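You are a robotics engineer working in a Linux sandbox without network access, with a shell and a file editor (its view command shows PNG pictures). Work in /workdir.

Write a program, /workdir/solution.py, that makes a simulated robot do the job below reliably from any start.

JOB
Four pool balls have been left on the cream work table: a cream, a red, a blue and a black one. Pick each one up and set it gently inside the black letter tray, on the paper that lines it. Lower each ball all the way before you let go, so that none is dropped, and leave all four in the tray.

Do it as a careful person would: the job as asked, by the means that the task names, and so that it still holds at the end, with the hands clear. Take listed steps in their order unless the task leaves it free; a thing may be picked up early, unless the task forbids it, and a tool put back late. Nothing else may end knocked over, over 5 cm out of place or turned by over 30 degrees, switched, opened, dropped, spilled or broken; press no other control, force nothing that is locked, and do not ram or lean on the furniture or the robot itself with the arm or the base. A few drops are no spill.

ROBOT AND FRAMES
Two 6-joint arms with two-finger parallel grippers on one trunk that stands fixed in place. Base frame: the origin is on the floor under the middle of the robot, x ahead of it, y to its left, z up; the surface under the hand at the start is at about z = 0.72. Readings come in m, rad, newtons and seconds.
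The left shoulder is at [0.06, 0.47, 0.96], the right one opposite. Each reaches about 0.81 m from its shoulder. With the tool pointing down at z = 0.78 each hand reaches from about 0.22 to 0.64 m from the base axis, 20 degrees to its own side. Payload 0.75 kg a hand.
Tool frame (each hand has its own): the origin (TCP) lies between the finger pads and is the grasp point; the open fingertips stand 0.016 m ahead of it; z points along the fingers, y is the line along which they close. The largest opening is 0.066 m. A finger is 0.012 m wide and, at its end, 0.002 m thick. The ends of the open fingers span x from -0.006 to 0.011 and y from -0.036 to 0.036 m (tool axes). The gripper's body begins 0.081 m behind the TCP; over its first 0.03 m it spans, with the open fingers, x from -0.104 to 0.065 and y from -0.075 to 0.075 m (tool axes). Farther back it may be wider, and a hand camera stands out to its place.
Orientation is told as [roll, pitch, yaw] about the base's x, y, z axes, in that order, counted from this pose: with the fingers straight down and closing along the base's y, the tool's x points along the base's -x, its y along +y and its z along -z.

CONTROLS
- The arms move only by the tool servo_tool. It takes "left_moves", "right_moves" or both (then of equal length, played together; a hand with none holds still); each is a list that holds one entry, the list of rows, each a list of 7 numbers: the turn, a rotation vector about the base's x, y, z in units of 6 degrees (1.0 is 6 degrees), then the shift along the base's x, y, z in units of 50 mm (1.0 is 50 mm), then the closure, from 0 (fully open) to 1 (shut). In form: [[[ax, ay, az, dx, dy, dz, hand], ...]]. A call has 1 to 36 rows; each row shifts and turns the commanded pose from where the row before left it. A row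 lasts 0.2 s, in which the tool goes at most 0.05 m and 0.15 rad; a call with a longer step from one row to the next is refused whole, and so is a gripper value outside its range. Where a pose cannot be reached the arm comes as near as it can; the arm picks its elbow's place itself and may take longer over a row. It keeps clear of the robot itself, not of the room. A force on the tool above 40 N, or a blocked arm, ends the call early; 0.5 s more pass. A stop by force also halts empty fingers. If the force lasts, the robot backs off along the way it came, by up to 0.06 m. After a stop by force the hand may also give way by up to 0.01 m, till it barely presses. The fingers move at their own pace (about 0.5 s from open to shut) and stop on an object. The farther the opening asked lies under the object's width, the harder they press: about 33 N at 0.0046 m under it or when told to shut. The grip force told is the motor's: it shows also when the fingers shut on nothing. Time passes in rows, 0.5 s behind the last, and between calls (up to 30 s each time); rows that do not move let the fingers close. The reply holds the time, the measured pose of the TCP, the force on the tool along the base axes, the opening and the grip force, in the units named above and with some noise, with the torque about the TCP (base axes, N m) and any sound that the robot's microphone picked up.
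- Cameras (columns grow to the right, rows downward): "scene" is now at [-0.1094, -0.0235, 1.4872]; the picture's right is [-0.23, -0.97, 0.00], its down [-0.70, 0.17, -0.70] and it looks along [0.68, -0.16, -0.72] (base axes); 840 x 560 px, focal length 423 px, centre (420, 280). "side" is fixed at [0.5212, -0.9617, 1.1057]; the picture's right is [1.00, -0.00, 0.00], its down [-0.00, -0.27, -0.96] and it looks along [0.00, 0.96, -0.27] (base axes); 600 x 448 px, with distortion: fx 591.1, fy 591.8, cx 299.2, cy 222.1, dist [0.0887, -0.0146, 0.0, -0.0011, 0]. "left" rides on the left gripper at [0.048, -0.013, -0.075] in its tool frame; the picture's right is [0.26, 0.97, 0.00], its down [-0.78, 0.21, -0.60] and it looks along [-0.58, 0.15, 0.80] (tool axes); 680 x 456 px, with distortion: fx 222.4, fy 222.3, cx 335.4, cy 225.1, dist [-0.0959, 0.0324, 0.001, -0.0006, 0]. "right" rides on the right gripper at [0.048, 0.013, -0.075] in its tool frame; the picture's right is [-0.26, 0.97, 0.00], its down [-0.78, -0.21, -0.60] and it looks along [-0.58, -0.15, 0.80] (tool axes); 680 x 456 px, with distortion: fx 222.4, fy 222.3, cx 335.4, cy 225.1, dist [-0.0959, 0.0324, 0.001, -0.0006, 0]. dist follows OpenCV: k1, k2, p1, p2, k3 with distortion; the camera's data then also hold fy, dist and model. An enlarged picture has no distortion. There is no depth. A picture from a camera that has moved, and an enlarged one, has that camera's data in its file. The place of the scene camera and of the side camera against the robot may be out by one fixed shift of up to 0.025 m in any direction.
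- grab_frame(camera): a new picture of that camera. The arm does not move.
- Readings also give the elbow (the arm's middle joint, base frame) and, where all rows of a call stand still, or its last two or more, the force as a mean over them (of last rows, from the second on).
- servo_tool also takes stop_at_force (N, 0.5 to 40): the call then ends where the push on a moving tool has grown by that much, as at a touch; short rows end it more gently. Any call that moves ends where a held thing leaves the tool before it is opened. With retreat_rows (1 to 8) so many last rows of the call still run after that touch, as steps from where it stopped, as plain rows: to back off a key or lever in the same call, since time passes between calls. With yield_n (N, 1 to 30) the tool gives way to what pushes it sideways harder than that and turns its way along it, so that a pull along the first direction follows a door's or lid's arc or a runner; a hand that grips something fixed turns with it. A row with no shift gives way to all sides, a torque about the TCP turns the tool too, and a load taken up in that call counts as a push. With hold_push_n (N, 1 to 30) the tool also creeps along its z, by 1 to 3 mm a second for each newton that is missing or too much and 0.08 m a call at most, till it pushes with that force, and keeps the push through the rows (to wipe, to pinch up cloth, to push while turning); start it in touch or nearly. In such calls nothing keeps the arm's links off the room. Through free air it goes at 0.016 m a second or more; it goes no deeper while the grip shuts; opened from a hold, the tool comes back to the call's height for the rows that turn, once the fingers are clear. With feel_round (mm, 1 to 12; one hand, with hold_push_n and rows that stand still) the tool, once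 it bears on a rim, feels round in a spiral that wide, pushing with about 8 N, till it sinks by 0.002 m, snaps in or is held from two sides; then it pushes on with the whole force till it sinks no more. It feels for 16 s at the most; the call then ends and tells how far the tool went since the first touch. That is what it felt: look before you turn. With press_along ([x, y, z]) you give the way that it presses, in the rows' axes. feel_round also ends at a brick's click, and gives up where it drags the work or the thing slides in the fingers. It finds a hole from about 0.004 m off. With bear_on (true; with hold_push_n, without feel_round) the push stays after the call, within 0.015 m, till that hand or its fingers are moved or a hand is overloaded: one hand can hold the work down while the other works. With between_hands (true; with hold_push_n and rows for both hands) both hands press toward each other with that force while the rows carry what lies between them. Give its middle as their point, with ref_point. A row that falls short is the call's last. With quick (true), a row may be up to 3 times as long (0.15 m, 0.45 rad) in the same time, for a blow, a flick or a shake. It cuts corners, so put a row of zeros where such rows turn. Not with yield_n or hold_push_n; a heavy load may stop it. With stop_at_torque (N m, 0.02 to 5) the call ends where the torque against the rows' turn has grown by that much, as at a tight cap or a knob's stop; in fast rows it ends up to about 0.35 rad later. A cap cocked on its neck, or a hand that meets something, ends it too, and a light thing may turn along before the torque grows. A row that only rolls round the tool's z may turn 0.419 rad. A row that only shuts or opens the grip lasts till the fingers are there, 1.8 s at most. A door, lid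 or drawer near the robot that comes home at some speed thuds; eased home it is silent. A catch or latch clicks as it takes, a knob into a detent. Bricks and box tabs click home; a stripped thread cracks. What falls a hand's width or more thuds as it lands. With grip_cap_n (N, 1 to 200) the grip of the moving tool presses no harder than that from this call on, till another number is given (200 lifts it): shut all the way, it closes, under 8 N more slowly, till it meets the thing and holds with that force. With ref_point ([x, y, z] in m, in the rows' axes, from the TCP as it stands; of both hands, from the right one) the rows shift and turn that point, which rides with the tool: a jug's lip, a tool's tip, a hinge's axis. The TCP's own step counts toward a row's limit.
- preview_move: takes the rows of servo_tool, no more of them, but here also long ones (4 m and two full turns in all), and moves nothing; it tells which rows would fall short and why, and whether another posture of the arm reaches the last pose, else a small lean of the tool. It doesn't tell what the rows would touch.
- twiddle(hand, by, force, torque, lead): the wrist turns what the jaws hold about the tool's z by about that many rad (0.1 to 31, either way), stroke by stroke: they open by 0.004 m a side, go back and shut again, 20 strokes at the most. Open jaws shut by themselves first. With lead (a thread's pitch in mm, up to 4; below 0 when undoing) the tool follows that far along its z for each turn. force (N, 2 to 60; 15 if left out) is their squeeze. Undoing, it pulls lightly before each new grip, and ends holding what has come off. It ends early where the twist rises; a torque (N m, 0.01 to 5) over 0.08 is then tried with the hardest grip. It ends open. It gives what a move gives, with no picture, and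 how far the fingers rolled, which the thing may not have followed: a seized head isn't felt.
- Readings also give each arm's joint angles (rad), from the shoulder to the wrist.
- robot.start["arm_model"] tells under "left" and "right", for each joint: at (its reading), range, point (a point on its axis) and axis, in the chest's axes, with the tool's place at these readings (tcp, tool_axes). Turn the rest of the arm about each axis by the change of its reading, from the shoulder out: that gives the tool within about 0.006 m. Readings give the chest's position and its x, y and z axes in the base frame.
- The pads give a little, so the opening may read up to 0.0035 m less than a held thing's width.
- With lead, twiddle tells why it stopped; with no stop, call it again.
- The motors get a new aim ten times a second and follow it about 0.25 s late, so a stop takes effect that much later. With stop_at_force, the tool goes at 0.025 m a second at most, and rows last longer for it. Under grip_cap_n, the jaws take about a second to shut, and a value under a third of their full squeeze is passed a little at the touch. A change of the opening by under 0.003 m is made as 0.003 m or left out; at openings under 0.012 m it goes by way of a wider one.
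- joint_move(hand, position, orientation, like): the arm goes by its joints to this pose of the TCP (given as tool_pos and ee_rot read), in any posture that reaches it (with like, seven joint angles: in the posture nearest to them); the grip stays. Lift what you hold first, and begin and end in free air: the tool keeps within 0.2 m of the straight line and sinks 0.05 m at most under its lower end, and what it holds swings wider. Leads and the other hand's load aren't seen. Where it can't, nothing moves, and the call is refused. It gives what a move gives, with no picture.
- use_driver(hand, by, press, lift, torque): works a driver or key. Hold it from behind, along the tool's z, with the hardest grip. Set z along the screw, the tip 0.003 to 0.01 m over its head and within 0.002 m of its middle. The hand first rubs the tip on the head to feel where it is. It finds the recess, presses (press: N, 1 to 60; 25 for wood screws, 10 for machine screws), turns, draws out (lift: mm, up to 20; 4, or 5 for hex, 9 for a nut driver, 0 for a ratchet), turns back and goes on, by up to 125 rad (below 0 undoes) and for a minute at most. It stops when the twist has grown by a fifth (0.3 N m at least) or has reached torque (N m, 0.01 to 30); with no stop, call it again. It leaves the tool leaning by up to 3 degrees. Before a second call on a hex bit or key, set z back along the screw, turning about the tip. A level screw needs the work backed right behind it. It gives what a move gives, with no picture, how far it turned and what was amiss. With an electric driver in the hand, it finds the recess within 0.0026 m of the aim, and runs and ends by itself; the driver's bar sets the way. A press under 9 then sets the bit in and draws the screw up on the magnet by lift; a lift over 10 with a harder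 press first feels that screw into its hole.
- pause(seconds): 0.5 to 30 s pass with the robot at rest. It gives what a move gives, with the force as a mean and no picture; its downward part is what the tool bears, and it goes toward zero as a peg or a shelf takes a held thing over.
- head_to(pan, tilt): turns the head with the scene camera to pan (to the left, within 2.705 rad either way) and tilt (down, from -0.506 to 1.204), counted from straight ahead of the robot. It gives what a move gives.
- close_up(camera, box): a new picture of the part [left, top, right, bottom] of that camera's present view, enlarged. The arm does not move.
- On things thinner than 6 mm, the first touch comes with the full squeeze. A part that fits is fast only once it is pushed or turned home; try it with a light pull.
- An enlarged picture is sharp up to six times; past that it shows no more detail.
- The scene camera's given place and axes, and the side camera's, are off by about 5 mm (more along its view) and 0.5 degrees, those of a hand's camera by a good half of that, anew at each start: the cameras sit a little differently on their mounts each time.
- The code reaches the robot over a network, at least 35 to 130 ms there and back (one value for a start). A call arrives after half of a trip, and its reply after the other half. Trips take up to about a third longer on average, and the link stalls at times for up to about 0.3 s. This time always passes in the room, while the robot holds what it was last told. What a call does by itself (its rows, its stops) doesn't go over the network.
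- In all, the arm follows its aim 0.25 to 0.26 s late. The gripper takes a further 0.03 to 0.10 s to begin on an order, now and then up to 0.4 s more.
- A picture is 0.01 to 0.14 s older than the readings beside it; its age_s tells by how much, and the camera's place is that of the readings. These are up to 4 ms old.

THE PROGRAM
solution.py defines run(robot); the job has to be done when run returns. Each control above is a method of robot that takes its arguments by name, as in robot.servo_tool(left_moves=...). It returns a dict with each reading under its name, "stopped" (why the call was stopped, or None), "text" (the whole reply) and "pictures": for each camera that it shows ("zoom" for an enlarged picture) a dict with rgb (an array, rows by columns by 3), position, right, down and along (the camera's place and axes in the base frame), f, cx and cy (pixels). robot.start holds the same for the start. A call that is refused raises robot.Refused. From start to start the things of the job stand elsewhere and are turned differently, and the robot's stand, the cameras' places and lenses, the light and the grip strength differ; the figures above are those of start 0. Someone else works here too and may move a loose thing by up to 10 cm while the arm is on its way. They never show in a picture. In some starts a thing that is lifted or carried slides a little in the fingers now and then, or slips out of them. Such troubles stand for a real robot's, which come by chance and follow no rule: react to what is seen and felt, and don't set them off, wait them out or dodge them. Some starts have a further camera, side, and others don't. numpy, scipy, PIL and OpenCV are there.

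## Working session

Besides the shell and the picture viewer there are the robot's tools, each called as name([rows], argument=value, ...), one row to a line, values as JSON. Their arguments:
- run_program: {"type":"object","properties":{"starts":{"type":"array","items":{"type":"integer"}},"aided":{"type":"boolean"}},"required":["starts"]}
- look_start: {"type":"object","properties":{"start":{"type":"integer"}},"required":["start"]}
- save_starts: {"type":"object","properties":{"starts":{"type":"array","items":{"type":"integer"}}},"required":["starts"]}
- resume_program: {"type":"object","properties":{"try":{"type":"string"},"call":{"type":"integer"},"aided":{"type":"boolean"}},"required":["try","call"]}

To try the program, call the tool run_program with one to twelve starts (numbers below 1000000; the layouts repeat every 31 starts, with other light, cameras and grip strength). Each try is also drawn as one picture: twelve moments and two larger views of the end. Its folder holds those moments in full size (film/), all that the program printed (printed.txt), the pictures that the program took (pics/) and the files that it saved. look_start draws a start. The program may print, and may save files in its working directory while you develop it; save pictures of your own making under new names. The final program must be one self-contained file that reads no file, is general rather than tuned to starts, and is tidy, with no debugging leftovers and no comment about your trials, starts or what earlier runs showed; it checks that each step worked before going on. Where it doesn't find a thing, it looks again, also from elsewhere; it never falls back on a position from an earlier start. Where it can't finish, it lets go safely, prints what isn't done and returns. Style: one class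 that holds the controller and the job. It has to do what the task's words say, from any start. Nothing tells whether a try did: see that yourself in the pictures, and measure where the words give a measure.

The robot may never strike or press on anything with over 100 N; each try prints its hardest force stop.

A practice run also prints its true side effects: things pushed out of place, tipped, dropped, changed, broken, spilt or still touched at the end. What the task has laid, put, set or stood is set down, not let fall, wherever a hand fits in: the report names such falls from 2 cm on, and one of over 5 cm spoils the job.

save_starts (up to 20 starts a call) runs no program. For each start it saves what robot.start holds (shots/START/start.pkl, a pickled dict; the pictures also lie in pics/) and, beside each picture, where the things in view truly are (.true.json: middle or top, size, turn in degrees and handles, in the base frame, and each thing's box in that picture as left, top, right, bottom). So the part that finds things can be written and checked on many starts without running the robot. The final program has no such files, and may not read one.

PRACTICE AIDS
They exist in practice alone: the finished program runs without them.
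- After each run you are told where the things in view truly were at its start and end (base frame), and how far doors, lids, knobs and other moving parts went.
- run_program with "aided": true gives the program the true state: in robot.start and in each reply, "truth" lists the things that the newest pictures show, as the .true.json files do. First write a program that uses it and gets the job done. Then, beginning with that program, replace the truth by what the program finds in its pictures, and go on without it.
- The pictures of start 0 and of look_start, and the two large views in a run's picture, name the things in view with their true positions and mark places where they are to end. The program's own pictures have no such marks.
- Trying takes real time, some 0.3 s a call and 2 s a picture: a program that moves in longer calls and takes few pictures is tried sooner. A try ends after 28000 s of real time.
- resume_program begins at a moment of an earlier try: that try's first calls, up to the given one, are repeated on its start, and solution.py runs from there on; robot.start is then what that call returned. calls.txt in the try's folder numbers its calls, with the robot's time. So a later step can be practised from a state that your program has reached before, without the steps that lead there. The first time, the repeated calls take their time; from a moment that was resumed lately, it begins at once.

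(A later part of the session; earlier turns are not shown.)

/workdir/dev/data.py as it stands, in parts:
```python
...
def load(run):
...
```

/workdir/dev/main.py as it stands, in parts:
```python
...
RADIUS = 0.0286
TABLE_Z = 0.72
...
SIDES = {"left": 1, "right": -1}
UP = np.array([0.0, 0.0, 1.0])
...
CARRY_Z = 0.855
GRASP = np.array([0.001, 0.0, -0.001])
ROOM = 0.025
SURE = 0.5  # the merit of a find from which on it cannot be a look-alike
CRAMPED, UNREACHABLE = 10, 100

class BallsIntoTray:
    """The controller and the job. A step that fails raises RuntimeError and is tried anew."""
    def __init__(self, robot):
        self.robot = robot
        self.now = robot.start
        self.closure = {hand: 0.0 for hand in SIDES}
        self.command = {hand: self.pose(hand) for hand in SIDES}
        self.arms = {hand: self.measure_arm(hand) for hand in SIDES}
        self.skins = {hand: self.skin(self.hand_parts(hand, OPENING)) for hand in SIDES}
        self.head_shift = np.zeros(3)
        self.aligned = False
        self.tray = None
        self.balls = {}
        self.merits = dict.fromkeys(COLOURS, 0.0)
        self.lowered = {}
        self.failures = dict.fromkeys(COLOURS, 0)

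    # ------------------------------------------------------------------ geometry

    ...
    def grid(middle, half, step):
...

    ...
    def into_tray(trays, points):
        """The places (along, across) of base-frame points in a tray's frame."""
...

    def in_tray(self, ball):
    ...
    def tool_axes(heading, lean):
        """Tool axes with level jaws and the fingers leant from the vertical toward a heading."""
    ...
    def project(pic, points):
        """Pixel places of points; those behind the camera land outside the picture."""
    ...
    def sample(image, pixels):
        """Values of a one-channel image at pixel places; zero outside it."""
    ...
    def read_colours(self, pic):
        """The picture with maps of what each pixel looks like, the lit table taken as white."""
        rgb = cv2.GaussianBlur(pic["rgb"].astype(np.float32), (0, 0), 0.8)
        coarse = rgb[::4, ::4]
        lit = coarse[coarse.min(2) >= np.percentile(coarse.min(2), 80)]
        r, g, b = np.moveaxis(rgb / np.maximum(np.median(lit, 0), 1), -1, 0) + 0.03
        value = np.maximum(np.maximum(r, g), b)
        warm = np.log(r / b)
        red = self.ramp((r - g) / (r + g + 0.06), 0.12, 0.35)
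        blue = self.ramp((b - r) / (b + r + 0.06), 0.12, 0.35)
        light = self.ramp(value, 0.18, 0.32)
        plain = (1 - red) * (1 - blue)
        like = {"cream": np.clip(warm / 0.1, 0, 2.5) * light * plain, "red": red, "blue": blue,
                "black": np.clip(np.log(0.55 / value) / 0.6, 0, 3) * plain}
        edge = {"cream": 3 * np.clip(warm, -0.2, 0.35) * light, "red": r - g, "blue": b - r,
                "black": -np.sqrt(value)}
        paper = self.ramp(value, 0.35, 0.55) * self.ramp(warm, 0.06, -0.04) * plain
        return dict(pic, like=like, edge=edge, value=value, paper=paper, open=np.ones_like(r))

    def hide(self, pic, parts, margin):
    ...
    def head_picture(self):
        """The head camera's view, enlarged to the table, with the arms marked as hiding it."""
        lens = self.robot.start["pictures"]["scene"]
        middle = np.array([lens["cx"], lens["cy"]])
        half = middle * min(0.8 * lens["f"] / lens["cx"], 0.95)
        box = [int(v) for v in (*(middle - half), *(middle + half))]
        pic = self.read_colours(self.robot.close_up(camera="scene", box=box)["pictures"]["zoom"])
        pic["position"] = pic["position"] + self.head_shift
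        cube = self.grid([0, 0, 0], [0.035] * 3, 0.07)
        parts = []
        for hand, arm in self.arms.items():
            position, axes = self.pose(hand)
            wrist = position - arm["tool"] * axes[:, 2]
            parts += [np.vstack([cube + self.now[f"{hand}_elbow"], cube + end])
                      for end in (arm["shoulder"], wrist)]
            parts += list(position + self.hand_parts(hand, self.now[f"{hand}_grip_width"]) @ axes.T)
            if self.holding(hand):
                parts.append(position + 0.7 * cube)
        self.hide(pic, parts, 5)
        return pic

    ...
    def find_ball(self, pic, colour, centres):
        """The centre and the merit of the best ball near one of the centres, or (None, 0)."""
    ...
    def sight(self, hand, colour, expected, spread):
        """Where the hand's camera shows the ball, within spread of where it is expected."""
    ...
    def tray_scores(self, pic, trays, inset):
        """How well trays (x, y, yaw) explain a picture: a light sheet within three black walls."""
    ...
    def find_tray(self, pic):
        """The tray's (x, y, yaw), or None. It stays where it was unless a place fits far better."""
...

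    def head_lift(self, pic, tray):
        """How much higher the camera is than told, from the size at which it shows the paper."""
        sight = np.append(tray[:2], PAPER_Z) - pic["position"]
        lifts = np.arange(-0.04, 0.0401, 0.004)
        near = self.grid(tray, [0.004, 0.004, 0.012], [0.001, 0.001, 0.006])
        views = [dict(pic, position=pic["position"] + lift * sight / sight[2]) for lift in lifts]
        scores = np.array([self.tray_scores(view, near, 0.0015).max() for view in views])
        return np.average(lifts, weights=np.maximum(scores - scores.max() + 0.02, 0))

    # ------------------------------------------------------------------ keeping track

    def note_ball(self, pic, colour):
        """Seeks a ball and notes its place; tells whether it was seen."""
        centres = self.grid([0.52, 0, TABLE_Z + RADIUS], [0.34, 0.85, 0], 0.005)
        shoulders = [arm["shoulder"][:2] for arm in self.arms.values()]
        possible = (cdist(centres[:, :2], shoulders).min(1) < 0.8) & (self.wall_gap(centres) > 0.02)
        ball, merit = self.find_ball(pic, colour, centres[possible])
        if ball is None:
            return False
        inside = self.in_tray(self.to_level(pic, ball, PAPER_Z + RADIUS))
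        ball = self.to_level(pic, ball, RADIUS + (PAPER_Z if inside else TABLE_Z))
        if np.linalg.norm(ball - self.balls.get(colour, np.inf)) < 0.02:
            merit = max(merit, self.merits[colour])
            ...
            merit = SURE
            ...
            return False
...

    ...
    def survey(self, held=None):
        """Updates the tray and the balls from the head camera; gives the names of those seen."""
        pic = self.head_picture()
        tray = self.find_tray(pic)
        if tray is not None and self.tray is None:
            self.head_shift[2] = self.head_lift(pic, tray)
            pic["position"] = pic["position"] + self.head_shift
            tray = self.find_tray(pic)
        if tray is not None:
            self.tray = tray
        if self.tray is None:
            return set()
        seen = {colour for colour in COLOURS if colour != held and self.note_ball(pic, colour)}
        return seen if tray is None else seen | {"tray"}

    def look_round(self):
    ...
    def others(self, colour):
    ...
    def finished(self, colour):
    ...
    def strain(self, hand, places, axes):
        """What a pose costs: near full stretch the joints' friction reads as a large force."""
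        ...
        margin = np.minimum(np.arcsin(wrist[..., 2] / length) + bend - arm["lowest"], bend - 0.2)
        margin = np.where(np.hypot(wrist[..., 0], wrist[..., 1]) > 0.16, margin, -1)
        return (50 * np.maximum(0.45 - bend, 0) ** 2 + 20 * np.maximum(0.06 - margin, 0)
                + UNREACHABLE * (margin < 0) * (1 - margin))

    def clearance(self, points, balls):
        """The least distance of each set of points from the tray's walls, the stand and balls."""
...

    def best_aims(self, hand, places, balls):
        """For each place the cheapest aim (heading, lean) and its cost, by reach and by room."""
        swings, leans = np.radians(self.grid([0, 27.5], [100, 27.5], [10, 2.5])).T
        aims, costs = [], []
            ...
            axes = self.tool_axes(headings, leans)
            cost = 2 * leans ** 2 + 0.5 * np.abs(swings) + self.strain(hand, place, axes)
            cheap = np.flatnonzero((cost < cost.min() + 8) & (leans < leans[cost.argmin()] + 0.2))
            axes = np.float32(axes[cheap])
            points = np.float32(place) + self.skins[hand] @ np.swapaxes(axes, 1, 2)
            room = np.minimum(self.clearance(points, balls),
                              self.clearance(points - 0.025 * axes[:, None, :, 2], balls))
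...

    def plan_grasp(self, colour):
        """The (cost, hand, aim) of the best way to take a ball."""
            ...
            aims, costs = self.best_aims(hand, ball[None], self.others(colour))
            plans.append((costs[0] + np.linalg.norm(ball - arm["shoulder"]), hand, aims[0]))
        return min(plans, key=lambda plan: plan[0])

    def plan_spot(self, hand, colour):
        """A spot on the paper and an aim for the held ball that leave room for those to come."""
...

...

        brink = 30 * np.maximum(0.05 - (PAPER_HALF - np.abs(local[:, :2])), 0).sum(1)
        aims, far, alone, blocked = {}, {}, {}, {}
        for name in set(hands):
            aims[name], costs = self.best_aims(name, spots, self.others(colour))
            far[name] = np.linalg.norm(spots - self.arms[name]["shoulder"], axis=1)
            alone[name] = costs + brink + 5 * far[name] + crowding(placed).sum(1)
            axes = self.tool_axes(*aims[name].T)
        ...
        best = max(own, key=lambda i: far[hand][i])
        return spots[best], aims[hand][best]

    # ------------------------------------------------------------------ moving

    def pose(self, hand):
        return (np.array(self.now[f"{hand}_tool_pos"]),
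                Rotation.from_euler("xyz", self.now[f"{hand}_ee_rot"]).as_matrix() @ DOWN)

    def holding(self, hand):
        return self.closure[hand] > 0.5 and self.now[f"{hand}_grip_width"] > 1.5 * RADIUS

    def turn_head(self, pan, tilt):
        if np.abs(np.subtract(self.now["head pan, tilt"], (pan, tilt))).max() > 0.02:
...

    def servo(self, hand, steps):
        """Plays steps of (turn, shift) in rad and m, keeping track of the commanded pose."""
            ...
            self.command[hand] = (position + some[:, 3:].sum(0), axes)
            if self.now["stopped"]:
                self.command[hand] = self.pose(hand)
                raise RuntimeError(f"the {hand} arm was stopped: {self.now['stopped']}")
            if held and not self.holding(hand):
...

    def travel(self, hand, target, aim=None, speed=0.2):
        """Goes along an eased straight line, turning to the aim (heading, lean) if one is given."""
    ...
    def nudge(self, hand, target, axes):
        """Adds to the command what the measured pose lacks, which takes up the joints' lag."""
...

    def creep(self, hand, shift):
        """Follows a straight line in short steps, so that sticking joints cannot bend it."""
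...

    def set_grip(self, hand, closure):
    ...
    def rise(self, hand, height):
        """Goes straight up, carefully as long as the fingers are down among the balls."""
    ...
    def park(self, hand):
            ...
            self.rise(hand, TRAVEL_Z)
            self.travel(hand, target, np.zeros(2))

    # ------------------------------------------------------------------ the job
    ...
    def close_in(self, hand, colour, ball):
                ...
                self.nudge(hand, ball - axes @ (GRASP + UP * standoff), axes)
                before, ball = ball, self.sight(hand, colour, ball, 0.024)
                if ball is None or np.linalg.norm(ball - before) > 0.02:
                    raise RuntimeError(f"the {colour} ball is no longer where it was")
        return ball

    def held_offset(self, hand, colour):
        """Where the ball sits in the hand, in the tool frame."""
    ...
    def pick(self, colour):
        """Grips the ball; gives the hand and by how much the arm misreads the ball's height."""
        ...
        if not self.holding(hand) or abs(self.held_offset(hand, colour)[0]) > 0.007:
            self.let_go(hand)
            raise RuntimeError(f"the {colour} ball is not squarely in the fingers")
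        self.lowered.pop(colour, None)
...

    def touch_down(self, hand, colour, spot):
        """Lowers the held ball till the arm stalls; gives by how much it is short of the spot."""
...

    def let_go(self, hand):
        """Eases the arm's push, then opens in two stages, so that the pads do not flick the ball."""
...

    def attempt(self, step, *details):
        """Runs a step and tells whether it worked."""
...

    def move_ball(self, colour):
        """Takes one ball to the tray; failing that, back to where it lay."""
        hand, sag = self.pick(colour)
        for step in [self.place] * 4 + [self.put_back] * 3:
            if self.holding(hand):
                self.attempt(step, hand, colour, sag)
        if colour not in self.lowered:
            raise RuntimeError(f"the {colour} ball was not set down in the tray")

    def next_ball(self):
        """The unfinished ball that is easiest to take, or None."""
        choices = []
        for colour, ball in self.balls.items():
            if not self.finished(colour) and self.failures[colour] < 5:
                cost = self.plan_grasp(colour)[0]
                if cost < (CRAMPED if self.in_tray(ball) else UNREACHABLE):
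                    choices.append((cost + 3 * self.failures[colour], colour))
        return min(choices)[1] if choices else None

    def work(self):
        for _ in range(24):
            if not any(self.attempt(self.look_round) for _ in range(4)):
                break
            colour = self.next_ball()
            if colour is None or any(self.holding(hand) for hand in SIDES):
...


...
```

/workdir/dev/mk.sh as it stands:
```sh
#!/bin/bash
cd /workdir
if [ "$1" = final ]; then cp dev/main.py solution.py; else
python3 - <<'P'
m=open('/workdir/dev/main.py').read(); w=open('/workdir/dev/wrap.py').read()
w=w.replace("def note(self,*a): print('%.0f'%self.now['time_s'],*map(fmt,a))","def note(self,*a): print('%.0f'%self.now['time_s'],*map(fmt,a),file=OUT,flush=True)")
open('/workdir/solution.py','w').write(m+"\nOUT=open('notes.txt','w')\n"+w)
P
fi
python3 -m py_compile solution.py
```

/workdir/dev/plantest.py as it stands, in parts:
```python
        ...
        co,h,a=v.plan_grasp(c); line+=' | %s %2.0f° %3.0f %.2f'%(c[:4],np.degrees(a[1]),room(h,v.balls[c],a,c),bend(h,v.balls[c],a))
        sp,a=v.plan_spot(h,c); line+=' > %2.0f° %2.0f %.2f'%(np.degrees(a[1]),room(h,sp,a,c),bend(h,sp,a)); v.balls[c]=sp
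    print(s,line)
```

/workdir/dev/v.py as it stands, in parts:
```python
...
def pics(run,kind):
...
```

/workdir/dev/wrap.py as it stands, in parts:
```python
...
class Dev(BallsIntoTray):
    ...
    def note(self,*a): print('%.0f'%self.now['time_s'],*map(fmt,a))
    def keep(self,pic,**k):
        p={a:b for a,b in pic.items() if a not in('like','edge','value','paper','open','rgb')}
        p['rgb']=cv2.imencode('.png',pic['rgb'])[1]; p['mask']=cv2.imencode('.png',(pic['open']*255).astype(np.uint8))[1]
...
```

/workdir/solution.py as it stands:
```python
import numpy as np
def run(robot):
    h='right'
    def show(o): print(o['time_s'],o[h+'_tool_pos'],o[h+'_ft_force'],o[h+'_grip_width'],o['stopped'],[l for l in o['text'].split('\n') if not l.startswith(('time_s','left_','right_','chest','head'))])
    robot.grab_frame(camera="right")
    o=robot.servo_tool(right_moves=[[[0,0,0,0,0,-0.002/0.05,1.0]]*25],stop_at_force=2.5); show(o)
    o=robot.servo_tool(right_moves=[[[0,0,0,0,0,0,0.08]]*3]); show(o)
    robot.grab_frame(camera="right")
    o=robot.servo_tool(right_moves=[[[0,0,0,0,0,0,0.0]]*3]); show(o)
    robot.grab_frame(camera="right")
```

```bash
cd /workdir && cp dev/main.py dev/main_v1.py && python3 - <<'P'
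p='/workdir/dev/main.py'; s=open(p).read()
def rep(a,b):
    global s
    assert s.count(a)==1,(s.count(a),a)
    s=s.replace(a,b)
def cut(a,b,new):
    global s
    i=s.index(a); j=s.index(b,i); s=s[:i]+new+s[j:]

rep('''        self.lowered = {}
''','''        self.lowered = {}
        self.snags = []
        self.given_up_by = {}
''')
rep('''        return dict(pic, like=like, edge=edge, value=value, paper=paper, open=np.ones_like(r))
''','''        bare = np.float32((value > 0.55) & (np.abs(warm) < 0.12))
        return dict(pic, like=like, edge=edge, value=value, paper=paper, bare=bare,
                    open=np.ones_like(value))
''')
rep('''np.vstack([cube + self.now[f"{hand}_elbow"], cube + end])''','''np.vstack([1.4 * cube + self.now[f"{hand}_elbow"], cube + end])''')
cut('    def head_lift(','    # ------------------------------------------------------------------ keeping track','''    def head_lift(self, pic):
        """How much higher the camera is than told, from the size at which it shows the tray."""
        lifts, scores = np.linspace(-0.04, 0.04, 11), np.zeros(11)
        for k, lift in enumerate(lifts):
            view = dict(pic, position=pic["position"] + UP * lift)
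            tray = self.find_tray(view)
            scores[k] = 0 if tray is None else self.tray_scores(view, tray[None], 0.002)[0]
        return np.average(lifts, weights=np.maximum(scores - scores.max() + 0.04, 0))

''')
rep('''        ball, merit = self.find_ball(pic, colour, centres[possible])
''','''        if self.merits[colour] >= SURE:
            possible &= np.linalg.norm(centres - self.balls[colour], axis=1) < 0.13
        ball, merit = self.find_ball(pic, colour, centres[possible])
''')
rep('''        tray = self.find_tray(pic)
        if tray is not None and self.tray is None:
            self.head_shift[2] = self.head_lift(pic, tray)
            pic["position"] = pic["position"] + self.head_shift
            tray = self.find_tray(pic)
''','''        if self.tray is None:
            lift = UP * self.head_lift(pic)
            self.head_shift, pic["position"] = self.head_shift + lift, pic["position"] + lift
        tray = self.find_tray(pic)
''')
rep('''        margin = np.where(np.hypot(wrist[..., 0], wrist[..., 1]) > 0.16, margin, -1)
''','''        margin -= 5 * np.maximum(length - arm["upper"] - arm["fore"], 0)
        margin = np.where(np.hypot(wrist[..., 0], wrist[..., 1]) > 0.16, margin, -1)
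''')
rep('''    def best_aims(self, hand, places, balls):''','''    def best_aims(self, hand, places, balls, offset=GRASP):''')
rep('''self.grid([0, 27.5], [100, 27.5], [10, 2.5])''','''self.grid([0, 23.75], [100, 23.75], [10, 2.5])''')
rep('''            cost = 2 * leans ** 2 + 0.5 * np.abs(swings) + self.strain(hand, place, axes)
''','''            cost = self.strain(hand, place - axes @ offset, axes)
            cost += 2 * leans ** 2 + 0.5 * np.abs(swings)
''')
rep('''leans[cost.argmin()] + 0.2))''','''leans[cost.argmin()] + 0.15))''')
rep('''            points = np.float32(place) + self.skins[hand] @ np.swapaxes(axes, 1, 2)
''','''            points = np.float32(place + (self.skins[hand] - offset) @ np.swapaxes(axes, 1, 2))
''')
rep('''            plans.append((costs[0] + np.linalg.norm(ball - arm["shoulder"]), hand, aims[0]))
''','''            cost = costs[0] + np.linalg.norm(ball - arm["shoulder"])
            plans.append((cost + CRAMPED * (self.given_up_by.get(colour) == hand), hand, aims[0]))
''')
rep('''    def plan_spot(self, hand, colour):''','''    def plan_spot(self, hand, colour, offset):''')
rep('''        aims, far, alone, blocked = {}, {}, {}, {}
        for name in set(hands):
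            aims[name], costs = self.best_aims(name, spots, self.others(colour))
''','''        tried = sum(CRAMPED * (np.linalg.norm(spots - snag, axis=1) < 0.025) for snag in self.snags)
        aims, far, alone, blocked = {}, {}, {}, {}
        for name in set(hands):
            aims[name], costs = self.best_aims(name, spots, self.others(colour),
                                               offset if name == hand else GRASP)
            costs += UNREACHABLE * (costs > 0.8 * CRAMPED)
''')
rep('''costs + brink + 5 * far[name]''','''costs + brink + tried + 5 * far[name]''')
rep('''        return spots[best], aims[hand][best]
''','''        return spots[best], aims[hand][best]

    def plan_handover(self, colour):
        """A clear spot on the table that both hands reach, else the one where the ball lay."""
        pic = self.head_picture()
        spots = self.grid([0.42, 0, TABLE_Z], [0.16, 0.3, 0], 0.02)
        patches = self.project(pic, spots[:, None] + self.grid([0, 0, 0], [0.06, 0.06, 0], 0.004))
        clear = self.sample(pic["bare"] * pic["open"], patches).min(1) > 0.5
        spots = [spot + UP * RADIUS for spot in spots[clear] if not self.in_tray(spot)]
        costs = sum(self.best_aims(hand, spots, self.others(colour))[1] for hand in SIDES)
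        return spots[costs.argmin()] if np.any(costs < CRAMPED) else self.balls[colour]
''')
rep('''            if self.now["stopped"]:
                self.command[hand] = self.pose(hand)
                raise''','''            if self.now["stopped"] or "out of reach" in self.now["text"]:
                self.command[hand] = self.pose(hand)
            if self.now["stopped"]:
                raise''')
rep('''            self.travel(hand, target, np.zeros(2))
''','''            if not self.attempt(self.travel, hand, target, np.zeros(2)):
                self.now = self.robot.joint_move(
                    hand=hand, position=target.tolist(), orientation=[0, 0, 0],
                    like=list(self.robot.start[f"{hand}_joint angles"]))
                self.command[hand] = self.pose(hand)
''')
rep('''                before, ball = ball, self.sight(hand, colour, ball, 0.024)
                if ball is None or np.linalg.norm(ball - before) > 0.02:
                    raise RuntimeError(f"the {colour} ball is no longer where it was")
''','''                seen = self.sight(hand, colour, ball, 0.024)
                if seen is not None and np.linalg.norm(seen - ball) < 0.02:
                    ball = seen
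                elif seen is not None or standoff > 0.02:  # nearer, the fingers may mask it
                    raise RuntimeError(f"the {colour} ball is no longer where it was")
''')
rep('''            self.let_go(hand)
            raise RuntimeError(f"the {colour} ball is not squarely''','''            self.let_go(hand, 0.002)
            raise RuntimeError(f"the {colour} ball is not squarely''')
cut('    def touch_down(','    def attempt(','''    def let_go(self, hand, ease):
        """Eases the arm's push and opens in two stages, so that the pads do not flick the ball."""
        self.closure[hand] = 0.08
        self.servo(hand, np.outer([1, 0, 0], [0, 0, 0, 0, 0, ease]))
        self.set_grip(hand, 0.0)

    def set_down(self, hand, spot, offset):
        """Lowers the ball till the arm stalls, and lets go at once: held, it drags the paper."""
        axes = self.command[hand][1]
        rest = spot - axes @ offset
        self.travel(hand, rest + UP * 0.045, speed=0.06)
        self.nudge(hand, rest + UP * 0.028, axes)
        free, stalls = [self.now[f"{hand}_ft_force"][2]], 0
        for _ in range(30):
            before = self.pose(hand)[0][2] - rest[2]
            self.servo(hand, np.array([[0, 0, 0, 0, 0, -STEP_DOWN]]))
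            height, force = self.pose(hand)[0][2] - rest[2], self.now[f"{hand}_ft_force"][2]
            if height < -0.025:
                break
            if before - height > 0.3 * STEP_DOWN:
                free, stalls = free[-3:] + [force], 0
                continue
            stalls += 1
            felt = force > np.median(free) + 2.2
            if (felt and height < (0.006 if stalls == 1 else 0.016)) or (stalls > 4 and height < 0.006):
                self.let_go(hand, (stalls + 0.5) * STEP_DOWN)
                return
            if stalls > (2 if felt else 4):
                self.snags.append(spot)
                raise RuntimeError(f"the {hand} hand is held up above the spot")
        raise RuntimeError("the ball found no support")

    def place(self, hand, colour, sag):
        """Carries the ball to a free spot on the paper and sets it down there."""
        self.rise(hand, CARRY_Z)
        self.survey(held=colour)
        spot, aim = self.plan_spot(hand, colour, self.held_offset(hand, colour))
        local = self.into_tray(self.tray, spot)
        self.travel(hand, np.append(spot[:2], CARRY_Z), aim, speed=0.1)
        self.survey(held=colour)
        if np.abs(np.abs(self.into_tray(self.tray, spot)) - np.abs(local)).max() > 0.015:
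            raise RuntimeError("the tray has moved")
        if any(np.linalg.norm(ball - spot) < 0.066 for ball in self.others(colour)):
            raise RuntimeError("the spot is no longer free")
        offset = self.held_offset(hand, colour)
        points = spot + (self.skins[hand] - offset) @ self.tool_axes(*aim).T
        if self.clearance(points, self.others(colour)) < 0.003:
            raise RuntimeError(f"the {hand} hand no longer has room at the spot")
        self.set_down(hand, spot + UP * sag, offset)
        self.lowered[colour] = spot

    def put_aside(self, hand, colour, sag):
        """Sets the ball on the table again, if possible where the other hand can take over."""
        self.given_up_by[colour] = hand
        self.rise(hand, CARRY_Z)
        spot = self.balls[colour] if self.snags else self.plan_handover(colour)
        aims, _ = self.best_aims(hand, [spot], self.others(colour))
        self.travel(hand, np.append(spot[:2], CARRY_Z), aims[0], speed=0.1)
        self.set_down(hand, spot + UP * sag, self.held_offset(hand, colour))

''')
rep('''        spot = self.balls[colour] if self.snags else self.plan_handover(colour)
''','''        spot = self.plan_handover(colour) if hand_over else self.balls[colour]
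''')
rep('''    def put_aside(self, hand, colour, sag):
        """Sets the ball on the table again, if possible where the other hand can take over."""''','''    def put_aside(self, hand, colour, sag, hand_over):
        """Sets the ball on the table again, for the other hand to take over or where it lay."""''')
cut('    def move_ball(','    def work(','''    def move_ball(self, colour):
        """Takes one ball to the tray; failing that, back to the table."""
        hand, sag = self.pick(colour)
        self.snags = []
        for _ in range(4):
            if self.holding(hand):
                self.attempt(self.place, hand, colour, sag)
        for hand_over in (True, True, False, False):
            if self.holding(hand):
                self.attempt(self.put_aside, hand, colour, sag, hand_over)
        if colour not in self.lowered:
            raise RuntimeError(f"the {colour} ball was not set down in the tray")

    def next_ball(self):
        """The unfinished ball that is easiest to take, or None."""
        choices = []
        for colour, ball in self.balls.items():
            if not self.finished(colour) and self.failures[colour] < 5:
                cost = self.plan_grasp(colour)[0]
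                if cost < CRAMPED or not self.in_tray(ball):
                    choices.append((cost + 3 * self.failures[colour], colour))
        return min(choices)[1] if choices else None

''')
rep('''ROOM = 0.025
''','''ROOM = 0.025
STEP_DOWN = 0.004
''')
open(p,'w').write(s)

p='/workdir/dev/wrap.py'; s=open(p).read()
rep("'edge','value','paper','open'","'edge','value','paper','bare','open'")
cut("    def plan_spot(","    def servo(","""    def plan_spot(self,hand,colour,offset):
        s,a=super().plan_spot(hand,colour,offset)
        self.note('SPOT',colour,s*1000,np.degrees(a),'room',1000*self.clearance(s+(self.skins[hand]-offset)@self.tool_axes(*a).T,self.others(colour))); return s,a
    def plan_handover(self,colour):
        s=super().plan_handover(colour); self.note('HANDOVER',colour,s*1000); return s
    def head_lift(self,pic):
        l=super().head_lift(pic); self.note('LIFT',l*1000); return l
""")
cut("    def touch_down(","    def creep(","""    def set_down(self,hand,spot,offset):
        self.trace=[]; z=(spot-self.command[hand][1]@offset)[2]*1000
        try: return super().set_down(hand,spot,offset)
        finally: self.note('  down',' '.join('%.1f/%.1f'%(p[2]-z,f) for p,f,w in self.trace),'xy',self.trace[-1][0][:2] if self.trace else '')
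""")
open(p,'w').write(s)
P
dev/mk.sh; sed -i 's/v.plan_spot(h,c)/v.plan_spot(h,c,S.GRASP)/' dev/plantest.py; cd /tmp && python3 /workdir/dev/plantest.py; python3 - <<'P'
import pickle
s=pickle.load(open('/workdir/shots/0/start.pkl','rb')); print(s.keys()); print(s['left_joint angles'])
P
```

```text
0  | blue  0°  31 0.86 > 30° 28 0.41 | crea  0°  66 0.75 > 35°  8 0.28 | blac  0°  97 0.54 >  0° 25 0.46 | red  5°  59 0.47 > 25° 19 0.33
1  | crea  0° 134 0.97 > 15° 24 0.41 | blac  0°  23 0.66 > 20° 24 0.41 | red  5°  26 0.54 >  0° 27 0.45 | blue  5°  28 0.83 >  0° 24 0.47
2  | blue  0°  57 0.91 > 12° 23 0.44 | red  0°  27 0.67 > 32° 29 0.42 | crea  0°  22 1.07 > 10° 25 0.46 | blac  7°  27 0.49 >  0° 23 0.46
3  | crea  0°  59 0.49 > 42° 12 0.26 | blue  5°  31 0.45 > 22° 22 0.30 | blac 35°  58 0.42 >  7° 25 0.43 | red 48°  80 0.37 > 25° 20 0.33
4  | blue  0°  89 1.06 > 22° 24 0.44 | blac  0° 148 0.76 >  0° 24 0.56 | crea  0°  57 0.66 > 38° 17 0.32 | red 40°  26 0.40 > 28° 18 0.32
5  | crea  0°  39 0.77 > 38° 20 0.32 | blue  0°  74 0.76 > 18° 23 0.43 | blac  0° 194 0.56 >  0° 25 0.51 | red 15°  30 0.44 > 20° 23 0.42
6  | blue  0°  44 0.78 > 10° 25 0.44 | blac  0° 199 0.74 >  0° 27 0.59 | crea  2°  26 0.72 > 25° 23 0.40 | red  5°  27 0.46 >  0° 24 0.43
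7  | crea  0°  50 0.70 > 15° 24 0.43 | blac  0° 123 0.58 > 22° 23 0.43 | blue  7°  25 0.94 >  0° 24 0.50 | red  5°  69 0.46 >  0° 23 0.51
8  | crea  0°  64 0.95 > 32° 26 0.40 | red  0°  84 0.72 >  7° 26 0.43 | blac  7°  25 0.50 > 30° 29 0.42 | blue  0°  27 0.76 >  5° 26 0.45
9  | blue  0° 141 0.90 > 20° 24 0.43 | crea  5°  25 0.68 > 10° 23 0.41 | blac  5° 150 0.46 >  5° 24 0.44 | red 12°  45 0.43 >  0° 24 0.61
10  | crea  0°  38 0.91 >  0° 24 0.47 | blue  0°  68 0.78 > 15° 22 0.41 | blac  2° 105 0.46 >  0° 26 0.46 | red  5°  26 0.76 >  0° 23 0.69
11  | crea  2°  27 0.74 > 20° 24 0.39 | blue  0°  59 0.64 > 25° 22 0.41 | blac  0° 188 0.61 >  0° 23 0.44 | red  0°  29 0.49 >  0° 25 0.44
12  | crea  0°  50 0.99 > 30° 28 0.42 | blue  0°  62 0.89 > 10° 28 0.44 | red  0°  35 0.76 >  5° 25 0.46 | blac  5°  27 0.68 >  5° 36 0.45
13  | blue  0°  33 0.85 > 20° 26 0.42 | crea  0°  58 0.80 > 15° 23 0.40 | blac  0° 123 0.71 >  0° 23 0.54 | red  7°  25 0.61 >  0° 24 0.44
14  | blue  0°  58 0.64 > 12° 23 0.42 | crea  0°  37 0.59 > 20° 24 0.42 | red 10°  92 0.44 >  0° 23 0.46 | blac 42°  86 0.39 >  0° 26 0.50
15  | blac  0° 121 0.78 > 28° 21 0.38 | blue  5°  27 0.88 >  0° 25 0.49 | crea  2°  27 0.59 > 30° 19 0.38 | red 48°  37 0.40 > 20° 23 0.41
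16  | crea  0°  48 1.02 > 12° 29 0.45 | red  0° 136 0.61 >  0° 26 0.64 | blue  7°  26 0.64 > 12° 24 0.42 | blac 35°  47 0.41 >  7° 31 0.46
17  | blue  0° 153 0.78 > 20° 23 0.43 | crea  0°  54 0.73 >  0° 24 0.51 | blac 25° 169 0.42 >  7° 25 0.46 | red 48°  28 0.37 >  0° 23 0.77
18  | blue  0°  62 0.92 > 25° 22 0.42 | crea  0°  81 0.77 > 22° 21 0.30 | blac  0° 121 0.58 >  5° 24 0.45 | red  5° 104 0.46 >  7° 26 0.43
19  | blue  0°  31 0.87 > 25° 22 0.42 | crea  0°  70 0.82 > 15° 24 0.42 | red  0° 127 0.53 >  0° 24 0.45 | blac  0°  84 0.46 >  0° 24 0.42
dict_keys(['stopped', 'text', 'time_s', 'left_tool_pos', 'left_ee_rot', 'left_ft_force', 'left_ft_torque', 'left_grip_width', 'left_gripper_force', 'left_joint angles', 'left_elbow', 'right_tool_pos', 'right_ee_rot', 'right_ft_force', 'right_ft_torque', 'right_grip_width', 'right_gripper_force', 'right_joint angles', 'right_elbow', 'chest position', 'chest axes', 'head pan, tilt', 'pictures', 'arm_model'])
[1.056, 0.307, 0.0, 1.082, 0.002, 1.766, 1.052]
```

```bash
cd /workdir && sed -i 's/leans\[cost.argmin()\] + 0.15/leans[cost.argmin()] + 0.22/' dev/main.py && dev/mk.sh && cd /tmp && python3 /workdir/dev/plantest.py | sed -n '1p;4,6p;16p;19p'; cd /workdir; cat > dev/baretest.py <<'P'
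import sys,pickle,numpy as np,glob,cv2
sys.path.insert(0,'/workdir/dev')
import main as M
from v import pics
class R: pass
ims=[]
for run in sys.argv[1:]:
    r=R(); r.start=pickle.load(open('/workdir/shots/0/start.pkl','rb')); j=M.BallsIntoTray(r)
    E=list(pics(run,'survey')); e=[e for e in E if e['held']][1]
    p=j.read_colours(e['pic']); p['open']=np.float32(p['mask']); j.tray=e['tray']; j.balls=e['balls']; j.head_picture=lambda:p
    s=j.plan_handover(e['held']); print(run,e['held'],s)
    im=p['rgb'][...,::-1].copy(); im[(p['bare']*p['open'])<0.5]//=3
    cv2.circle(im,tuple(int(v) for v in j.project(p,s)),12,(0,255,0),2); ims.append(cv2.resize(im,None,fx=.6,fy=.6))
cv2.imwrite('/tmp/m.png',np.vstack([np.hstack(ims[i:i+3]) for i in range(0,len(ims),3)]))
P
python3 dev/baretest.py 006_start3 006_start0 006_start17 007_start10 006_start8 007_start35
```

```text
0  | blue  0°  31 0.86 > 30° 28 0.41 | crea  0°  66 0.75 > 35°  8 0.28 | blac  0°  97 0.54 >  0° 25 0.46 | red  5°  59 0.47 > 25° 19 0.33
3  | crea  0°  59 0.49 > 42° 12 0.26 | blue  5°  31 0.45 > 22° 22 0.30 | blac 35°  58 0.42 >  7° 25 0.43 | red 48°  80 0.37 > 25° 20 0.33
4  | blue  0°  89 1.06 > 22° 24 0.44 | blac  0° 148 0.76 >  0° 24 0.56 | crea  0°  57 0.66 > 38° 17 0.32 | red 40°  26 0.40 > 28° 18 0.32
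5  | crea  0°  39 0.77 > 38° 20 0.32 | blue  0°  74 0.76 > 18° 23 0.43 | blac  0° 194 0.56 >  0° 25 0.51 | red 15°  30 0.44 > 20° 23 0.42
15  | blac  0° 121 0.78 > 28° 21 0.38 | blue  5°  27 0.88 >  0° 25 0.49 | crea  2°  27 0.59 > 30° 19 0.38 | red 48°  37 0.40 > 20° 23 0.41
18  | blue  0°  62 0.92 > 25° 22 0.42 | crea  0°  81 0.77 > 22° 21 0.30 | blac  0° 121 0.58 >  5° 24 0.45 | red  5° 104 0.46 >  7° 26 0.43
006_start3 cream [0.38   0.12   0.7486]
006_start0 blue [0.32   0.08   0.7486]
006_start17 blue [ 0.32   -0.16    0.7486]
007_start10 cream [ 0.3    -0.2     0.7486]
006_start8 cream [3.00000000e-01 2.77555756e-16 7.48600000e-01]
007_start35 blue [0.3    0.1    0.7486]
```

View /tmp/m.png

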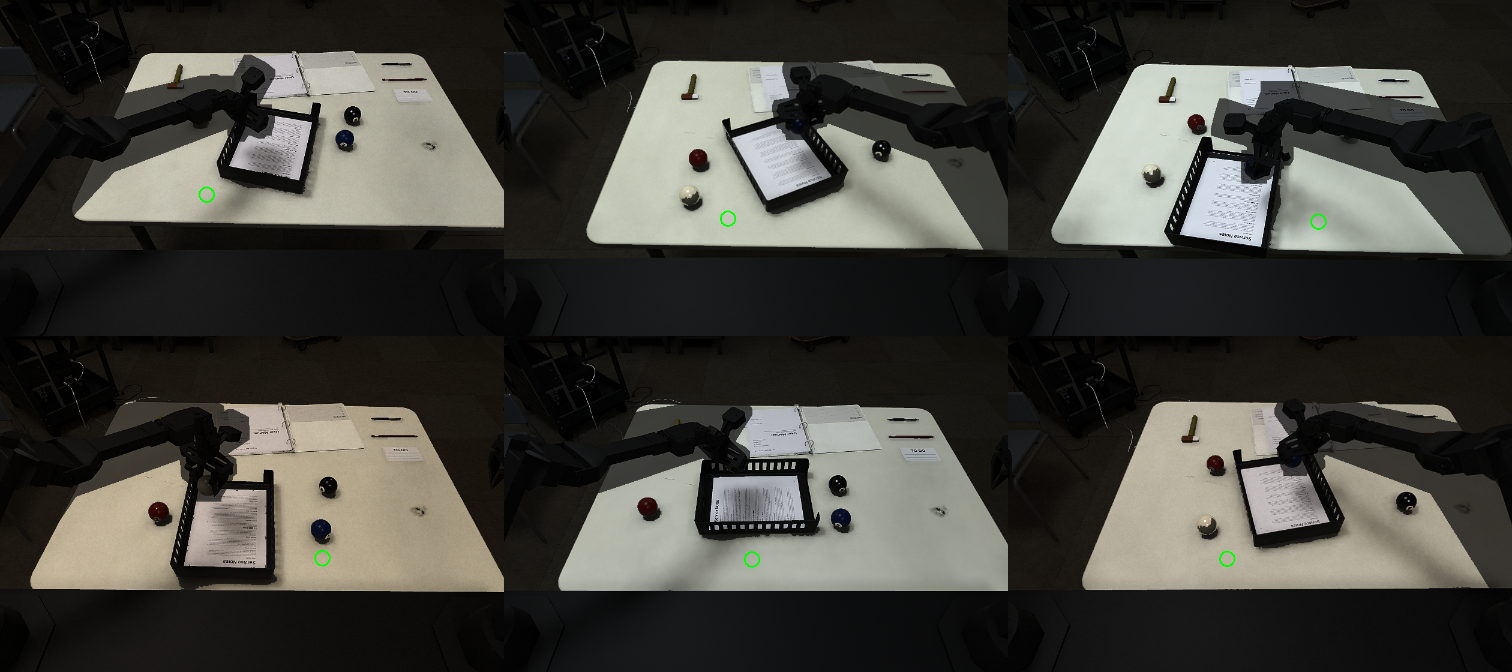

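run_program(starts=[16,34,46,36])

```text
start 16: the program ran to its end; ended at 264 s after 249 calls; force stops 0; side effects: none; picture: runs/012_start16/film.png
truly, at the start (base frame, m): cue ball middle [0.307, 0.289, 0.749], turned 20.0 degrees; letter tray middle [0.446, 0.034, 0.752], turned 62.0 degrees; pool ball middle [0.542, 0.364, 0.749], turned 155.0 degrees; pool ball middle [0.496, -0.211, 0.749], turned -98.0 degrees; pool ball middle [0.675, -0.215, 0.749], turned 173.0 degrees; loose sheet middle [0.446, 0.034, 0.724], its own corners [[0.519, -0.127, 0.724], [0.62, 0.065, 0.724], [0.373, 0.194, 0.724], [0.272, 0.003, 0.724]], 100% lying open
truly, at the end (base frame, m): cue ball middle [0.475, 0.052, 0.753], turned 9.0 degrees; letter tray middle [0.446, 0.034, 0.752], turned 62.0 degrees; pool ball middle [0.38, 0.104, 0.753], turned 118.0 degrees; pool ball middle [0.483, -0.053, 0.753], turned -63.0 degrees; pool ball middle [0.377, 0.005, 0.753], turned -156.0 degrees
truly, parts that move: ring lever turns from 0 (shut) to 40 (open) degrees: -0 at the start, -0 to -0 on the way, -0 at the end; binder ring half turns from 0 (shut) to 20 (open) degrees: -0 at the start, -0 to -0 on the way, -0 at the end; binder ring half turns from 0 (shut) to 20 (open) degrees: -0 at the start, -0 to -0 on the way, -0 at the end; binder front cover turns from 97 (shut) to 0 (open) degrees: 0 at the start, 0 to 0 on the way, 0 at the end; binder back cover turns from 97 (shut) to 0 (open) degrees: 0 at the start, 0 to 0 on the way, 0 at the end
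All four balls lie on the paper.

start 34: the program ran to its end; ended at 270 s after 265 calls; force stops 0; side effects: none; picture: runs/012_start34/film.png
truly, at the start (base frame, m): cue ball middle [0.527, 0.213, 0.749], turned 88.0 degrees; letter tray middle [0.595, -0.066, 0.752], turned 75.0 degrees; pool ball middle [0.707, 0.185, 0.749], turned 145.0 degrees; pool ball middle [0.594, -0.294, 0.749], turned 162.0 degrees; pool ball middle [0.712, -0.342, 0.749], turned -168.0 degrees; loose sheet middle [0.595, -0.066, 0.724], its own corners [[0.702, -0.207, 0.724], [0.758, 0.002, 0.724], [0.488, 0.075, 0.724], [0.432, -0.134, 0.724]], 100% lying open
truly, at the end (base frame, m): cue ball middle [0.572, 0.009, 0.753], turned 102.0 degrees; letter tray middle [0.594, -0.064, 0.752], turned 74.0 degrees; pool ball middle [0.503, -0.01, 0.753], turned 150.0 degrees; pool ball middle [0.579, -0.093, 0.753], turned -178.0 degrees; pool ball middle [0.489, -0.102, 0.753], turned -101.0 degrees
truly, parts that move: binder back cover turns from 97 (shut) to 0 (open) degrees: 0 at the start, 0 to 0 on the way, 0 at the end; binder ring half turns from 0 (shut) to 20 (open) degrees: -0 at the start, -0 to -0 on the way, -0 at the end; binder ring half turns from 0 (shut) to 20 (open) degrees: -0 at the start, -0 to -0 on the way, -0 at the end; binder front cover turns from 97 (shut) to 0 (open) degrees: 0 at the start, 0 to 0 on the way, 0 at the end; ring lever turns from 0 (shut) to 40 (open) degrees: -0 at the start, -0 to -0 on the way, -0 at the end; binder ring half turns from 0 (shut) to 20 (open) degrees: -0 at the start, -0 to -0 on the way, -0 at the end
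All four balls lie on the paper.

start 46: the program ran to its end; ended at 277 s after 253 calls; force stops 0; side effects: none; picture: runs/012_start46/film.png
truly, at the start (base frame, m): cue ball middle [0.446, 0.141, 0.749], turned 102.0 degrees; letter tray middle [0.536, -0.045, 0.752], turned 87.0 degrees; pool ball middle [0.687, 0.16, 0.749], turned 44.0 degrees; pool ball middle [0.38, -0.236, 0.749], turned 91.0 degrees; pool ball middle [0.482, -0.419, 0.749], turned 155.0 degrees; loose sheet middle [0.536, -0.045, 0.724], its own corners [[0.67, -0.16, 0.724], [0.681, 0.055, 0.724], [0.402, 0.07, 0.724], [0.391, -0.146, 0.724]], 100% lying open
truly, at the end (base frame, m): cue ball middle [0.51, -0.007, 0.753], turned 127.0 degrees; letter tray middle [0.536, -0.045, 0.752], turned 87.0 degrees; pool ball middle [0.429, 0.007, 0.753], turned 69.0 degrees; pool ball middle [0.438, -0.105, 0.753], turned 118.0 degrees; pool ball middle [0.543, -0.105, 0.753], turned -128.0 degrees
truly, parts that move: ring lever turns from 0 (shut) to 40 (open) degrees: -0 at the start, -0 to -0 on the way, -0 at the end; binder back cover turns from 97 (shut) to 0 (open) degrees: 0 at the start, 0 to 0 on the way, 0 at the end; binder ring half turns from 0 (shut) to 20 (open) degrees: -0 at the start, -0 to -0 on the way, -0 at the end; binder ring half turns from 0 (shut) to 20 (open) degrees: -0 at the start, -0 to -0 on the way, -0 at the end; binder ring half turns from 0 (shut) to 20 (open) degrees: -0 at the start, -0 to -0 on the way, -0 at the end
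All four balls lie on the paper.

start 36: the program ran to its end; ended at 283 s after 279 calls; force stops 0; side effects: none; picture: runs/012_start36/film.png
truly, at the start (base frame, m): cue ball middle [0.359, 0.162, 0.749], turned 68.0 degrees; letter tray middle [0.537, -0.05, 0.752], turned -88.0 degrees; pool ball middle [0.575, 0.164, 0.749], turned -100.0 degrees; pool ball middle [0.468, -0.321, 0.749], turned 3.0 degrees; pool ball middle [0.571, -0.442, 0.749], turned -154.0 degrees; loose sheet middle [0.537, -0.05, 0.724], its own corners [[0.394, 0.053, 0.724], [0.401, -0.163, 0.724], [0.68, -0.153, 0.724], [0.673, 0.062, 0.724]], 100% lying open
truly, at the end (base frame, m): cue ball middle [0.539, -0.043, 0.753], turned 51.0 degrees; letter tray middle [0.537, -0.05, 0.752], turned -88.0 degrees; pool ball middle [0.447, 0.007, 0.753], turned -160.0 degrees; pool ball middle [0.506, -0.125, 0.753], turned 72.0 degrees; pool ball middle [0.43, -0.102, 0.753], turned -162.0 degrees
truly, parts that move: binder back cover turns from 97 (shut) to 0 (open) degrees: 0 at the start, 0 to 0 on the way, 0 at the end; binder ring half turns from 0 (shut) to 20 (open) degrees: -0 at the start, -0 to -0 on the way, -0 at the end; ring lever turns from 0 (shut) to 40 (open) degrees: -0 at the start, -0 to -0 on the way, -0 at the end; binder front cover turns from 97 (shut) to 0 (open) degrees: 0 at the start, 0 to 0 on the way, 0 at the end; binder ring half turns from 0 (shut) to 20 (open) degrees: -0 at the start, -0 to -0 on the way, -0 at the end; binder ring half turns from 0 (shut) to 20 (open) degrees: -0 at the start, -0 to -0 on the way, -0 at the end
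All four balls lie on the paper.
```

```bash
cd /workdir && grep -h "LIFT\|FAILED\|PICK\|SPOT\|TEXT\|NONE\|HANDOVER" runs/012_start34/notes.txt runs/012_start16/notes.txt | cut -c1-200; grep -h " down " runs/012*/notes.txt | cut -c1-200;  python3 dev/paper.py 012; grep -c "FAILED" runs/012*/notes.txt
```

```text
9 LIFT -21.9
9 PICK cream left [-30.0 0.00] 0.57
42 SPOT cream [572.1 3.2 753.6] [-12.4 42.5] room 10.0
59   TEXT [left hand out of reach, approached as far as the arm can: row 1 (row 1: joint 2 at its end (1 is at the shoulder); short by 0.005 m and 0.0 rad)]
78 PICK blue right [17.7 7.5] 0.65
105 SPOT blue [578.1 -87.2 753.6] [36.5 25.0] room 21.2
140 PICK black right [11.7 35.0] 1.48
154   sight black NONE
170 SPOT black [483.1 -102.3 753.6] [71.0 7.5] room 17.5
207 PICK red left [-23.2 45.0] 2.1
236 SPOT red [505.1 -16.1 753.6] [-17.5 27.5] room 16.3
9 LIFT -4.1
9 PICK cream left [-34.7 0.00] 0.37
37 SPOT cream [473.0 47.2 753.6] [-45.7 12.5] room 26.6
73 PICK red left [-12.9 0.00] 0.54
101 SPOT red [378.9 97.8 753.6] [-49.4 0.00] room 31.1
136 PICK blue right [29.9 10.0] 0.64
162 SPOT blue [487.9 -49.8 753.6] [64.5 15.0] room 26.7
197 PICK black right [22.4 35.0] 1.59
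209   sight black NONE
211   sight black NONE
224 SPOT black [382.6 6.4 753.6] [55.9 10.0] room 28.8
57   down 46.7/3.2 24.6/3.2 21.1/4.2 18.3/3.4 12.8/3.2 10.5/4.0 5.8/3.6 2.5/3.8 -0.7/4.7 -0.8/10.2 -3.9/0.8 -4.1/1.6 xy [475.6 49.1]
121   down 50.3/4.8 24.6/3.4 20.7/3.6 17.3/3.1 13.6/3.4 9.8/3.9 6.3/4.7 1.7/3.8 -1.6/6.5 -1.7/9.5 -4.4/0.7 -4.5/1.2 xy [379.1 103.1]
180   down 47.6/4.0 28.4/3.8 22.2/3.6 19.7/3.6 16.3/4.6 12.4/3.3 8.6/3.7 4.3/3.7 -1.4/5.1 -2.8/6.1 -2.7/8.4 -6.7/1.5 -7.1/-0.6 xy [484.1 -50.5]
246   down 58.4/4.3 23.7/3.1 21.2/3.7 18.5/3.2 15.6/3.7 12.3/3.2 6.9/3.6 3.8/3.7 -1.3/3.9 -5.6/4.8 -5.6/6.9 -6.5/1.9 -6.7/0.6 xy [380.2 8.0]
62   down 41.5/4.7 27.3/5.4 22.1/6.0 20.4/5.4 14.9/6.6 10.3/6.8 9.3/4.7 6.1/4.9 6.2/10.0 6.2/6.1 6.0/7.5 5.9/7.2 5.9/7.4 -2.9/-6.3 -2.8/-3.8 xy [570.4 3.4]
124   down 48.6/4.4 23.6/4.6 22.0/3.7 17.9/4.1 12.0/4.2 8.5/4.5 4.4/4.4 0.4/4.5 -3.1/5.7 -3.1/7.4 -5.2/3.4 -5.2/-1.1 xy [582.0 -92.4]
189   down 59.8/4.2 28.0/4.6 24.2/3.7 19.7/4.1 15.8/4.2 11.9/4.3 8.9/6.6 9.2/10.3 9.1/12.6 9.1/2.7 9.2/3.3 xy [490.4 -103.9]
254   down 60.0/4.7 26.8/2.8 20.1/4.7 16.3/4.9 12.1/3.7 7.9/4.2 2.3/5.8 0.3/5.4 0.2/7.4 -0.2/0.9 -0.2/1.2 xy [505.8 -16.7]
61   down 40.1/4.3 25.9/4.7 22.2/5.4 18.1/6.1 13.7/5.9 10.5/5.9 6.0/5.7 4.4/6.7 4.0/4.2 4.2/8.7 -2.0/-3.9 -4.1/-4.2 xy [537.6 -40.3]
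130   down 47.1/3.4 29.1/3.8 23.5/4.2 18.3/3.6 13.2/4.3 10.3/3.4 7.8/3.3 3.3/3.7 -0.4/5.5 -0.4/8.6 -2.7/1.3 -2.7/0.7 xy [506.2 -117.7]
205   down 49.3/4.2 24.3/2.7 19.8/3.7 17.4/4.0 13.8/4.4 11.4/4.3 7.8/3.5 2.8/4.4 1.2/5.2 0.9/10.3 -1.6/0.5 -1.6/0.1 xy [435.6 -100.5]
267   down 56.1/4.8 28.1/3.9 23.9/3.6 18.1/3.2 16.8/4.3 12.0/3.9 5.4/3.6 1.0/3.6 0.7/5.8 0.7/9.0 -1.9/-0.6 -2.1/-0.1 xy [445.3 4.7]
63   down 45.5/4.1 28.1/3.1 23.3/2.7 19.7/4.1 14.4/3.7 11.7/4.0 8.4/3.4 4.8/3.7 3.2/7.7 3.3/8.5 -1.1/2.3 -2.9/1.4 xy [539.3 -109.7]
124   down 51.8/4.5 27.4/4.0 24.7/4.1 20.9/3.4 16.6/3.6 11.7/4.0 6.5/4.1 3.4/3.7 -1.0/5.1 -4.0/5.2 -4.1/8.1 -6.2/1.1 -6.3/1.6 xy [436.4 -111.9]
190   down 48.0/3.5 26.9/4.7 22.5/4.1 17.8/3.6 14.0/3.4 10.3/3.3 5.8/4.1 0.4/4.2 0.0/5.6 -0.1/10.2 -4.3/-0.7 -4.2/-0.2 xy [499.9 -10.9]
260   down 65.1/4.9 28.8/3.8 25.1/3.4 21.3/3.9 16.5/3.4 11.6/3.3 8.3/3.8 3.0/4.6 0.2/4.7 -0.4/7.8 -1.6/0.9 -2.0/1.3 xy [424.9 -2.5]
012_start16 cream at  -17  -29  shift   0.0   0.0 turn -0.0
012_start16 red at   91  -31  shift   0.0   0.1 turn -0.0
012_start16 blue at  -75   61  shift   0.1   0.0 turn  0.0
012_start16 black at   48   60  shift   0.0  -0.0 turn  0.0
012_start34 cream at   40  -66  shift   2.6   3.7 turn  2.5
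012_start34 blue at    1   29  shift   0.0   0.1 turn  0.0
012_start34 black at   92   63  shift  -0.3   0.3 turn  0.3
012_start34 red at  103  -30  shift  -0.0   0.0 turn -0.0
012_start36 cream at    3    8  shift  -0.1  -0.0 turn  0.1
012_start36 blue at  -31  -74  shift  -0.5  -1.1 turn  0.3
012_start36 black at -108  -49  shift   0.0   0.0 turn  0.0
012_start36 red at  -87   61  shift  -0.1  -0.1 turn -0.0
012_start46 black at   -7   57  shift  -2.6  -0.3 turn -0.6
012_start46 blue at   90   65  shift  -0.2  -0.3 turn  0.3
012_start46 cream at   28  -37  shift   0.5  -1.9 turn -0.9
012_start46 red at  108  -46  shift  -0.0   0.0 turn  0.0
runs/012_start16/notes.txt:0
runs/012_start34/notes.txt:0
runs/012_start36/notes.txt:0
runs/012_start46/notes.txt:0
```

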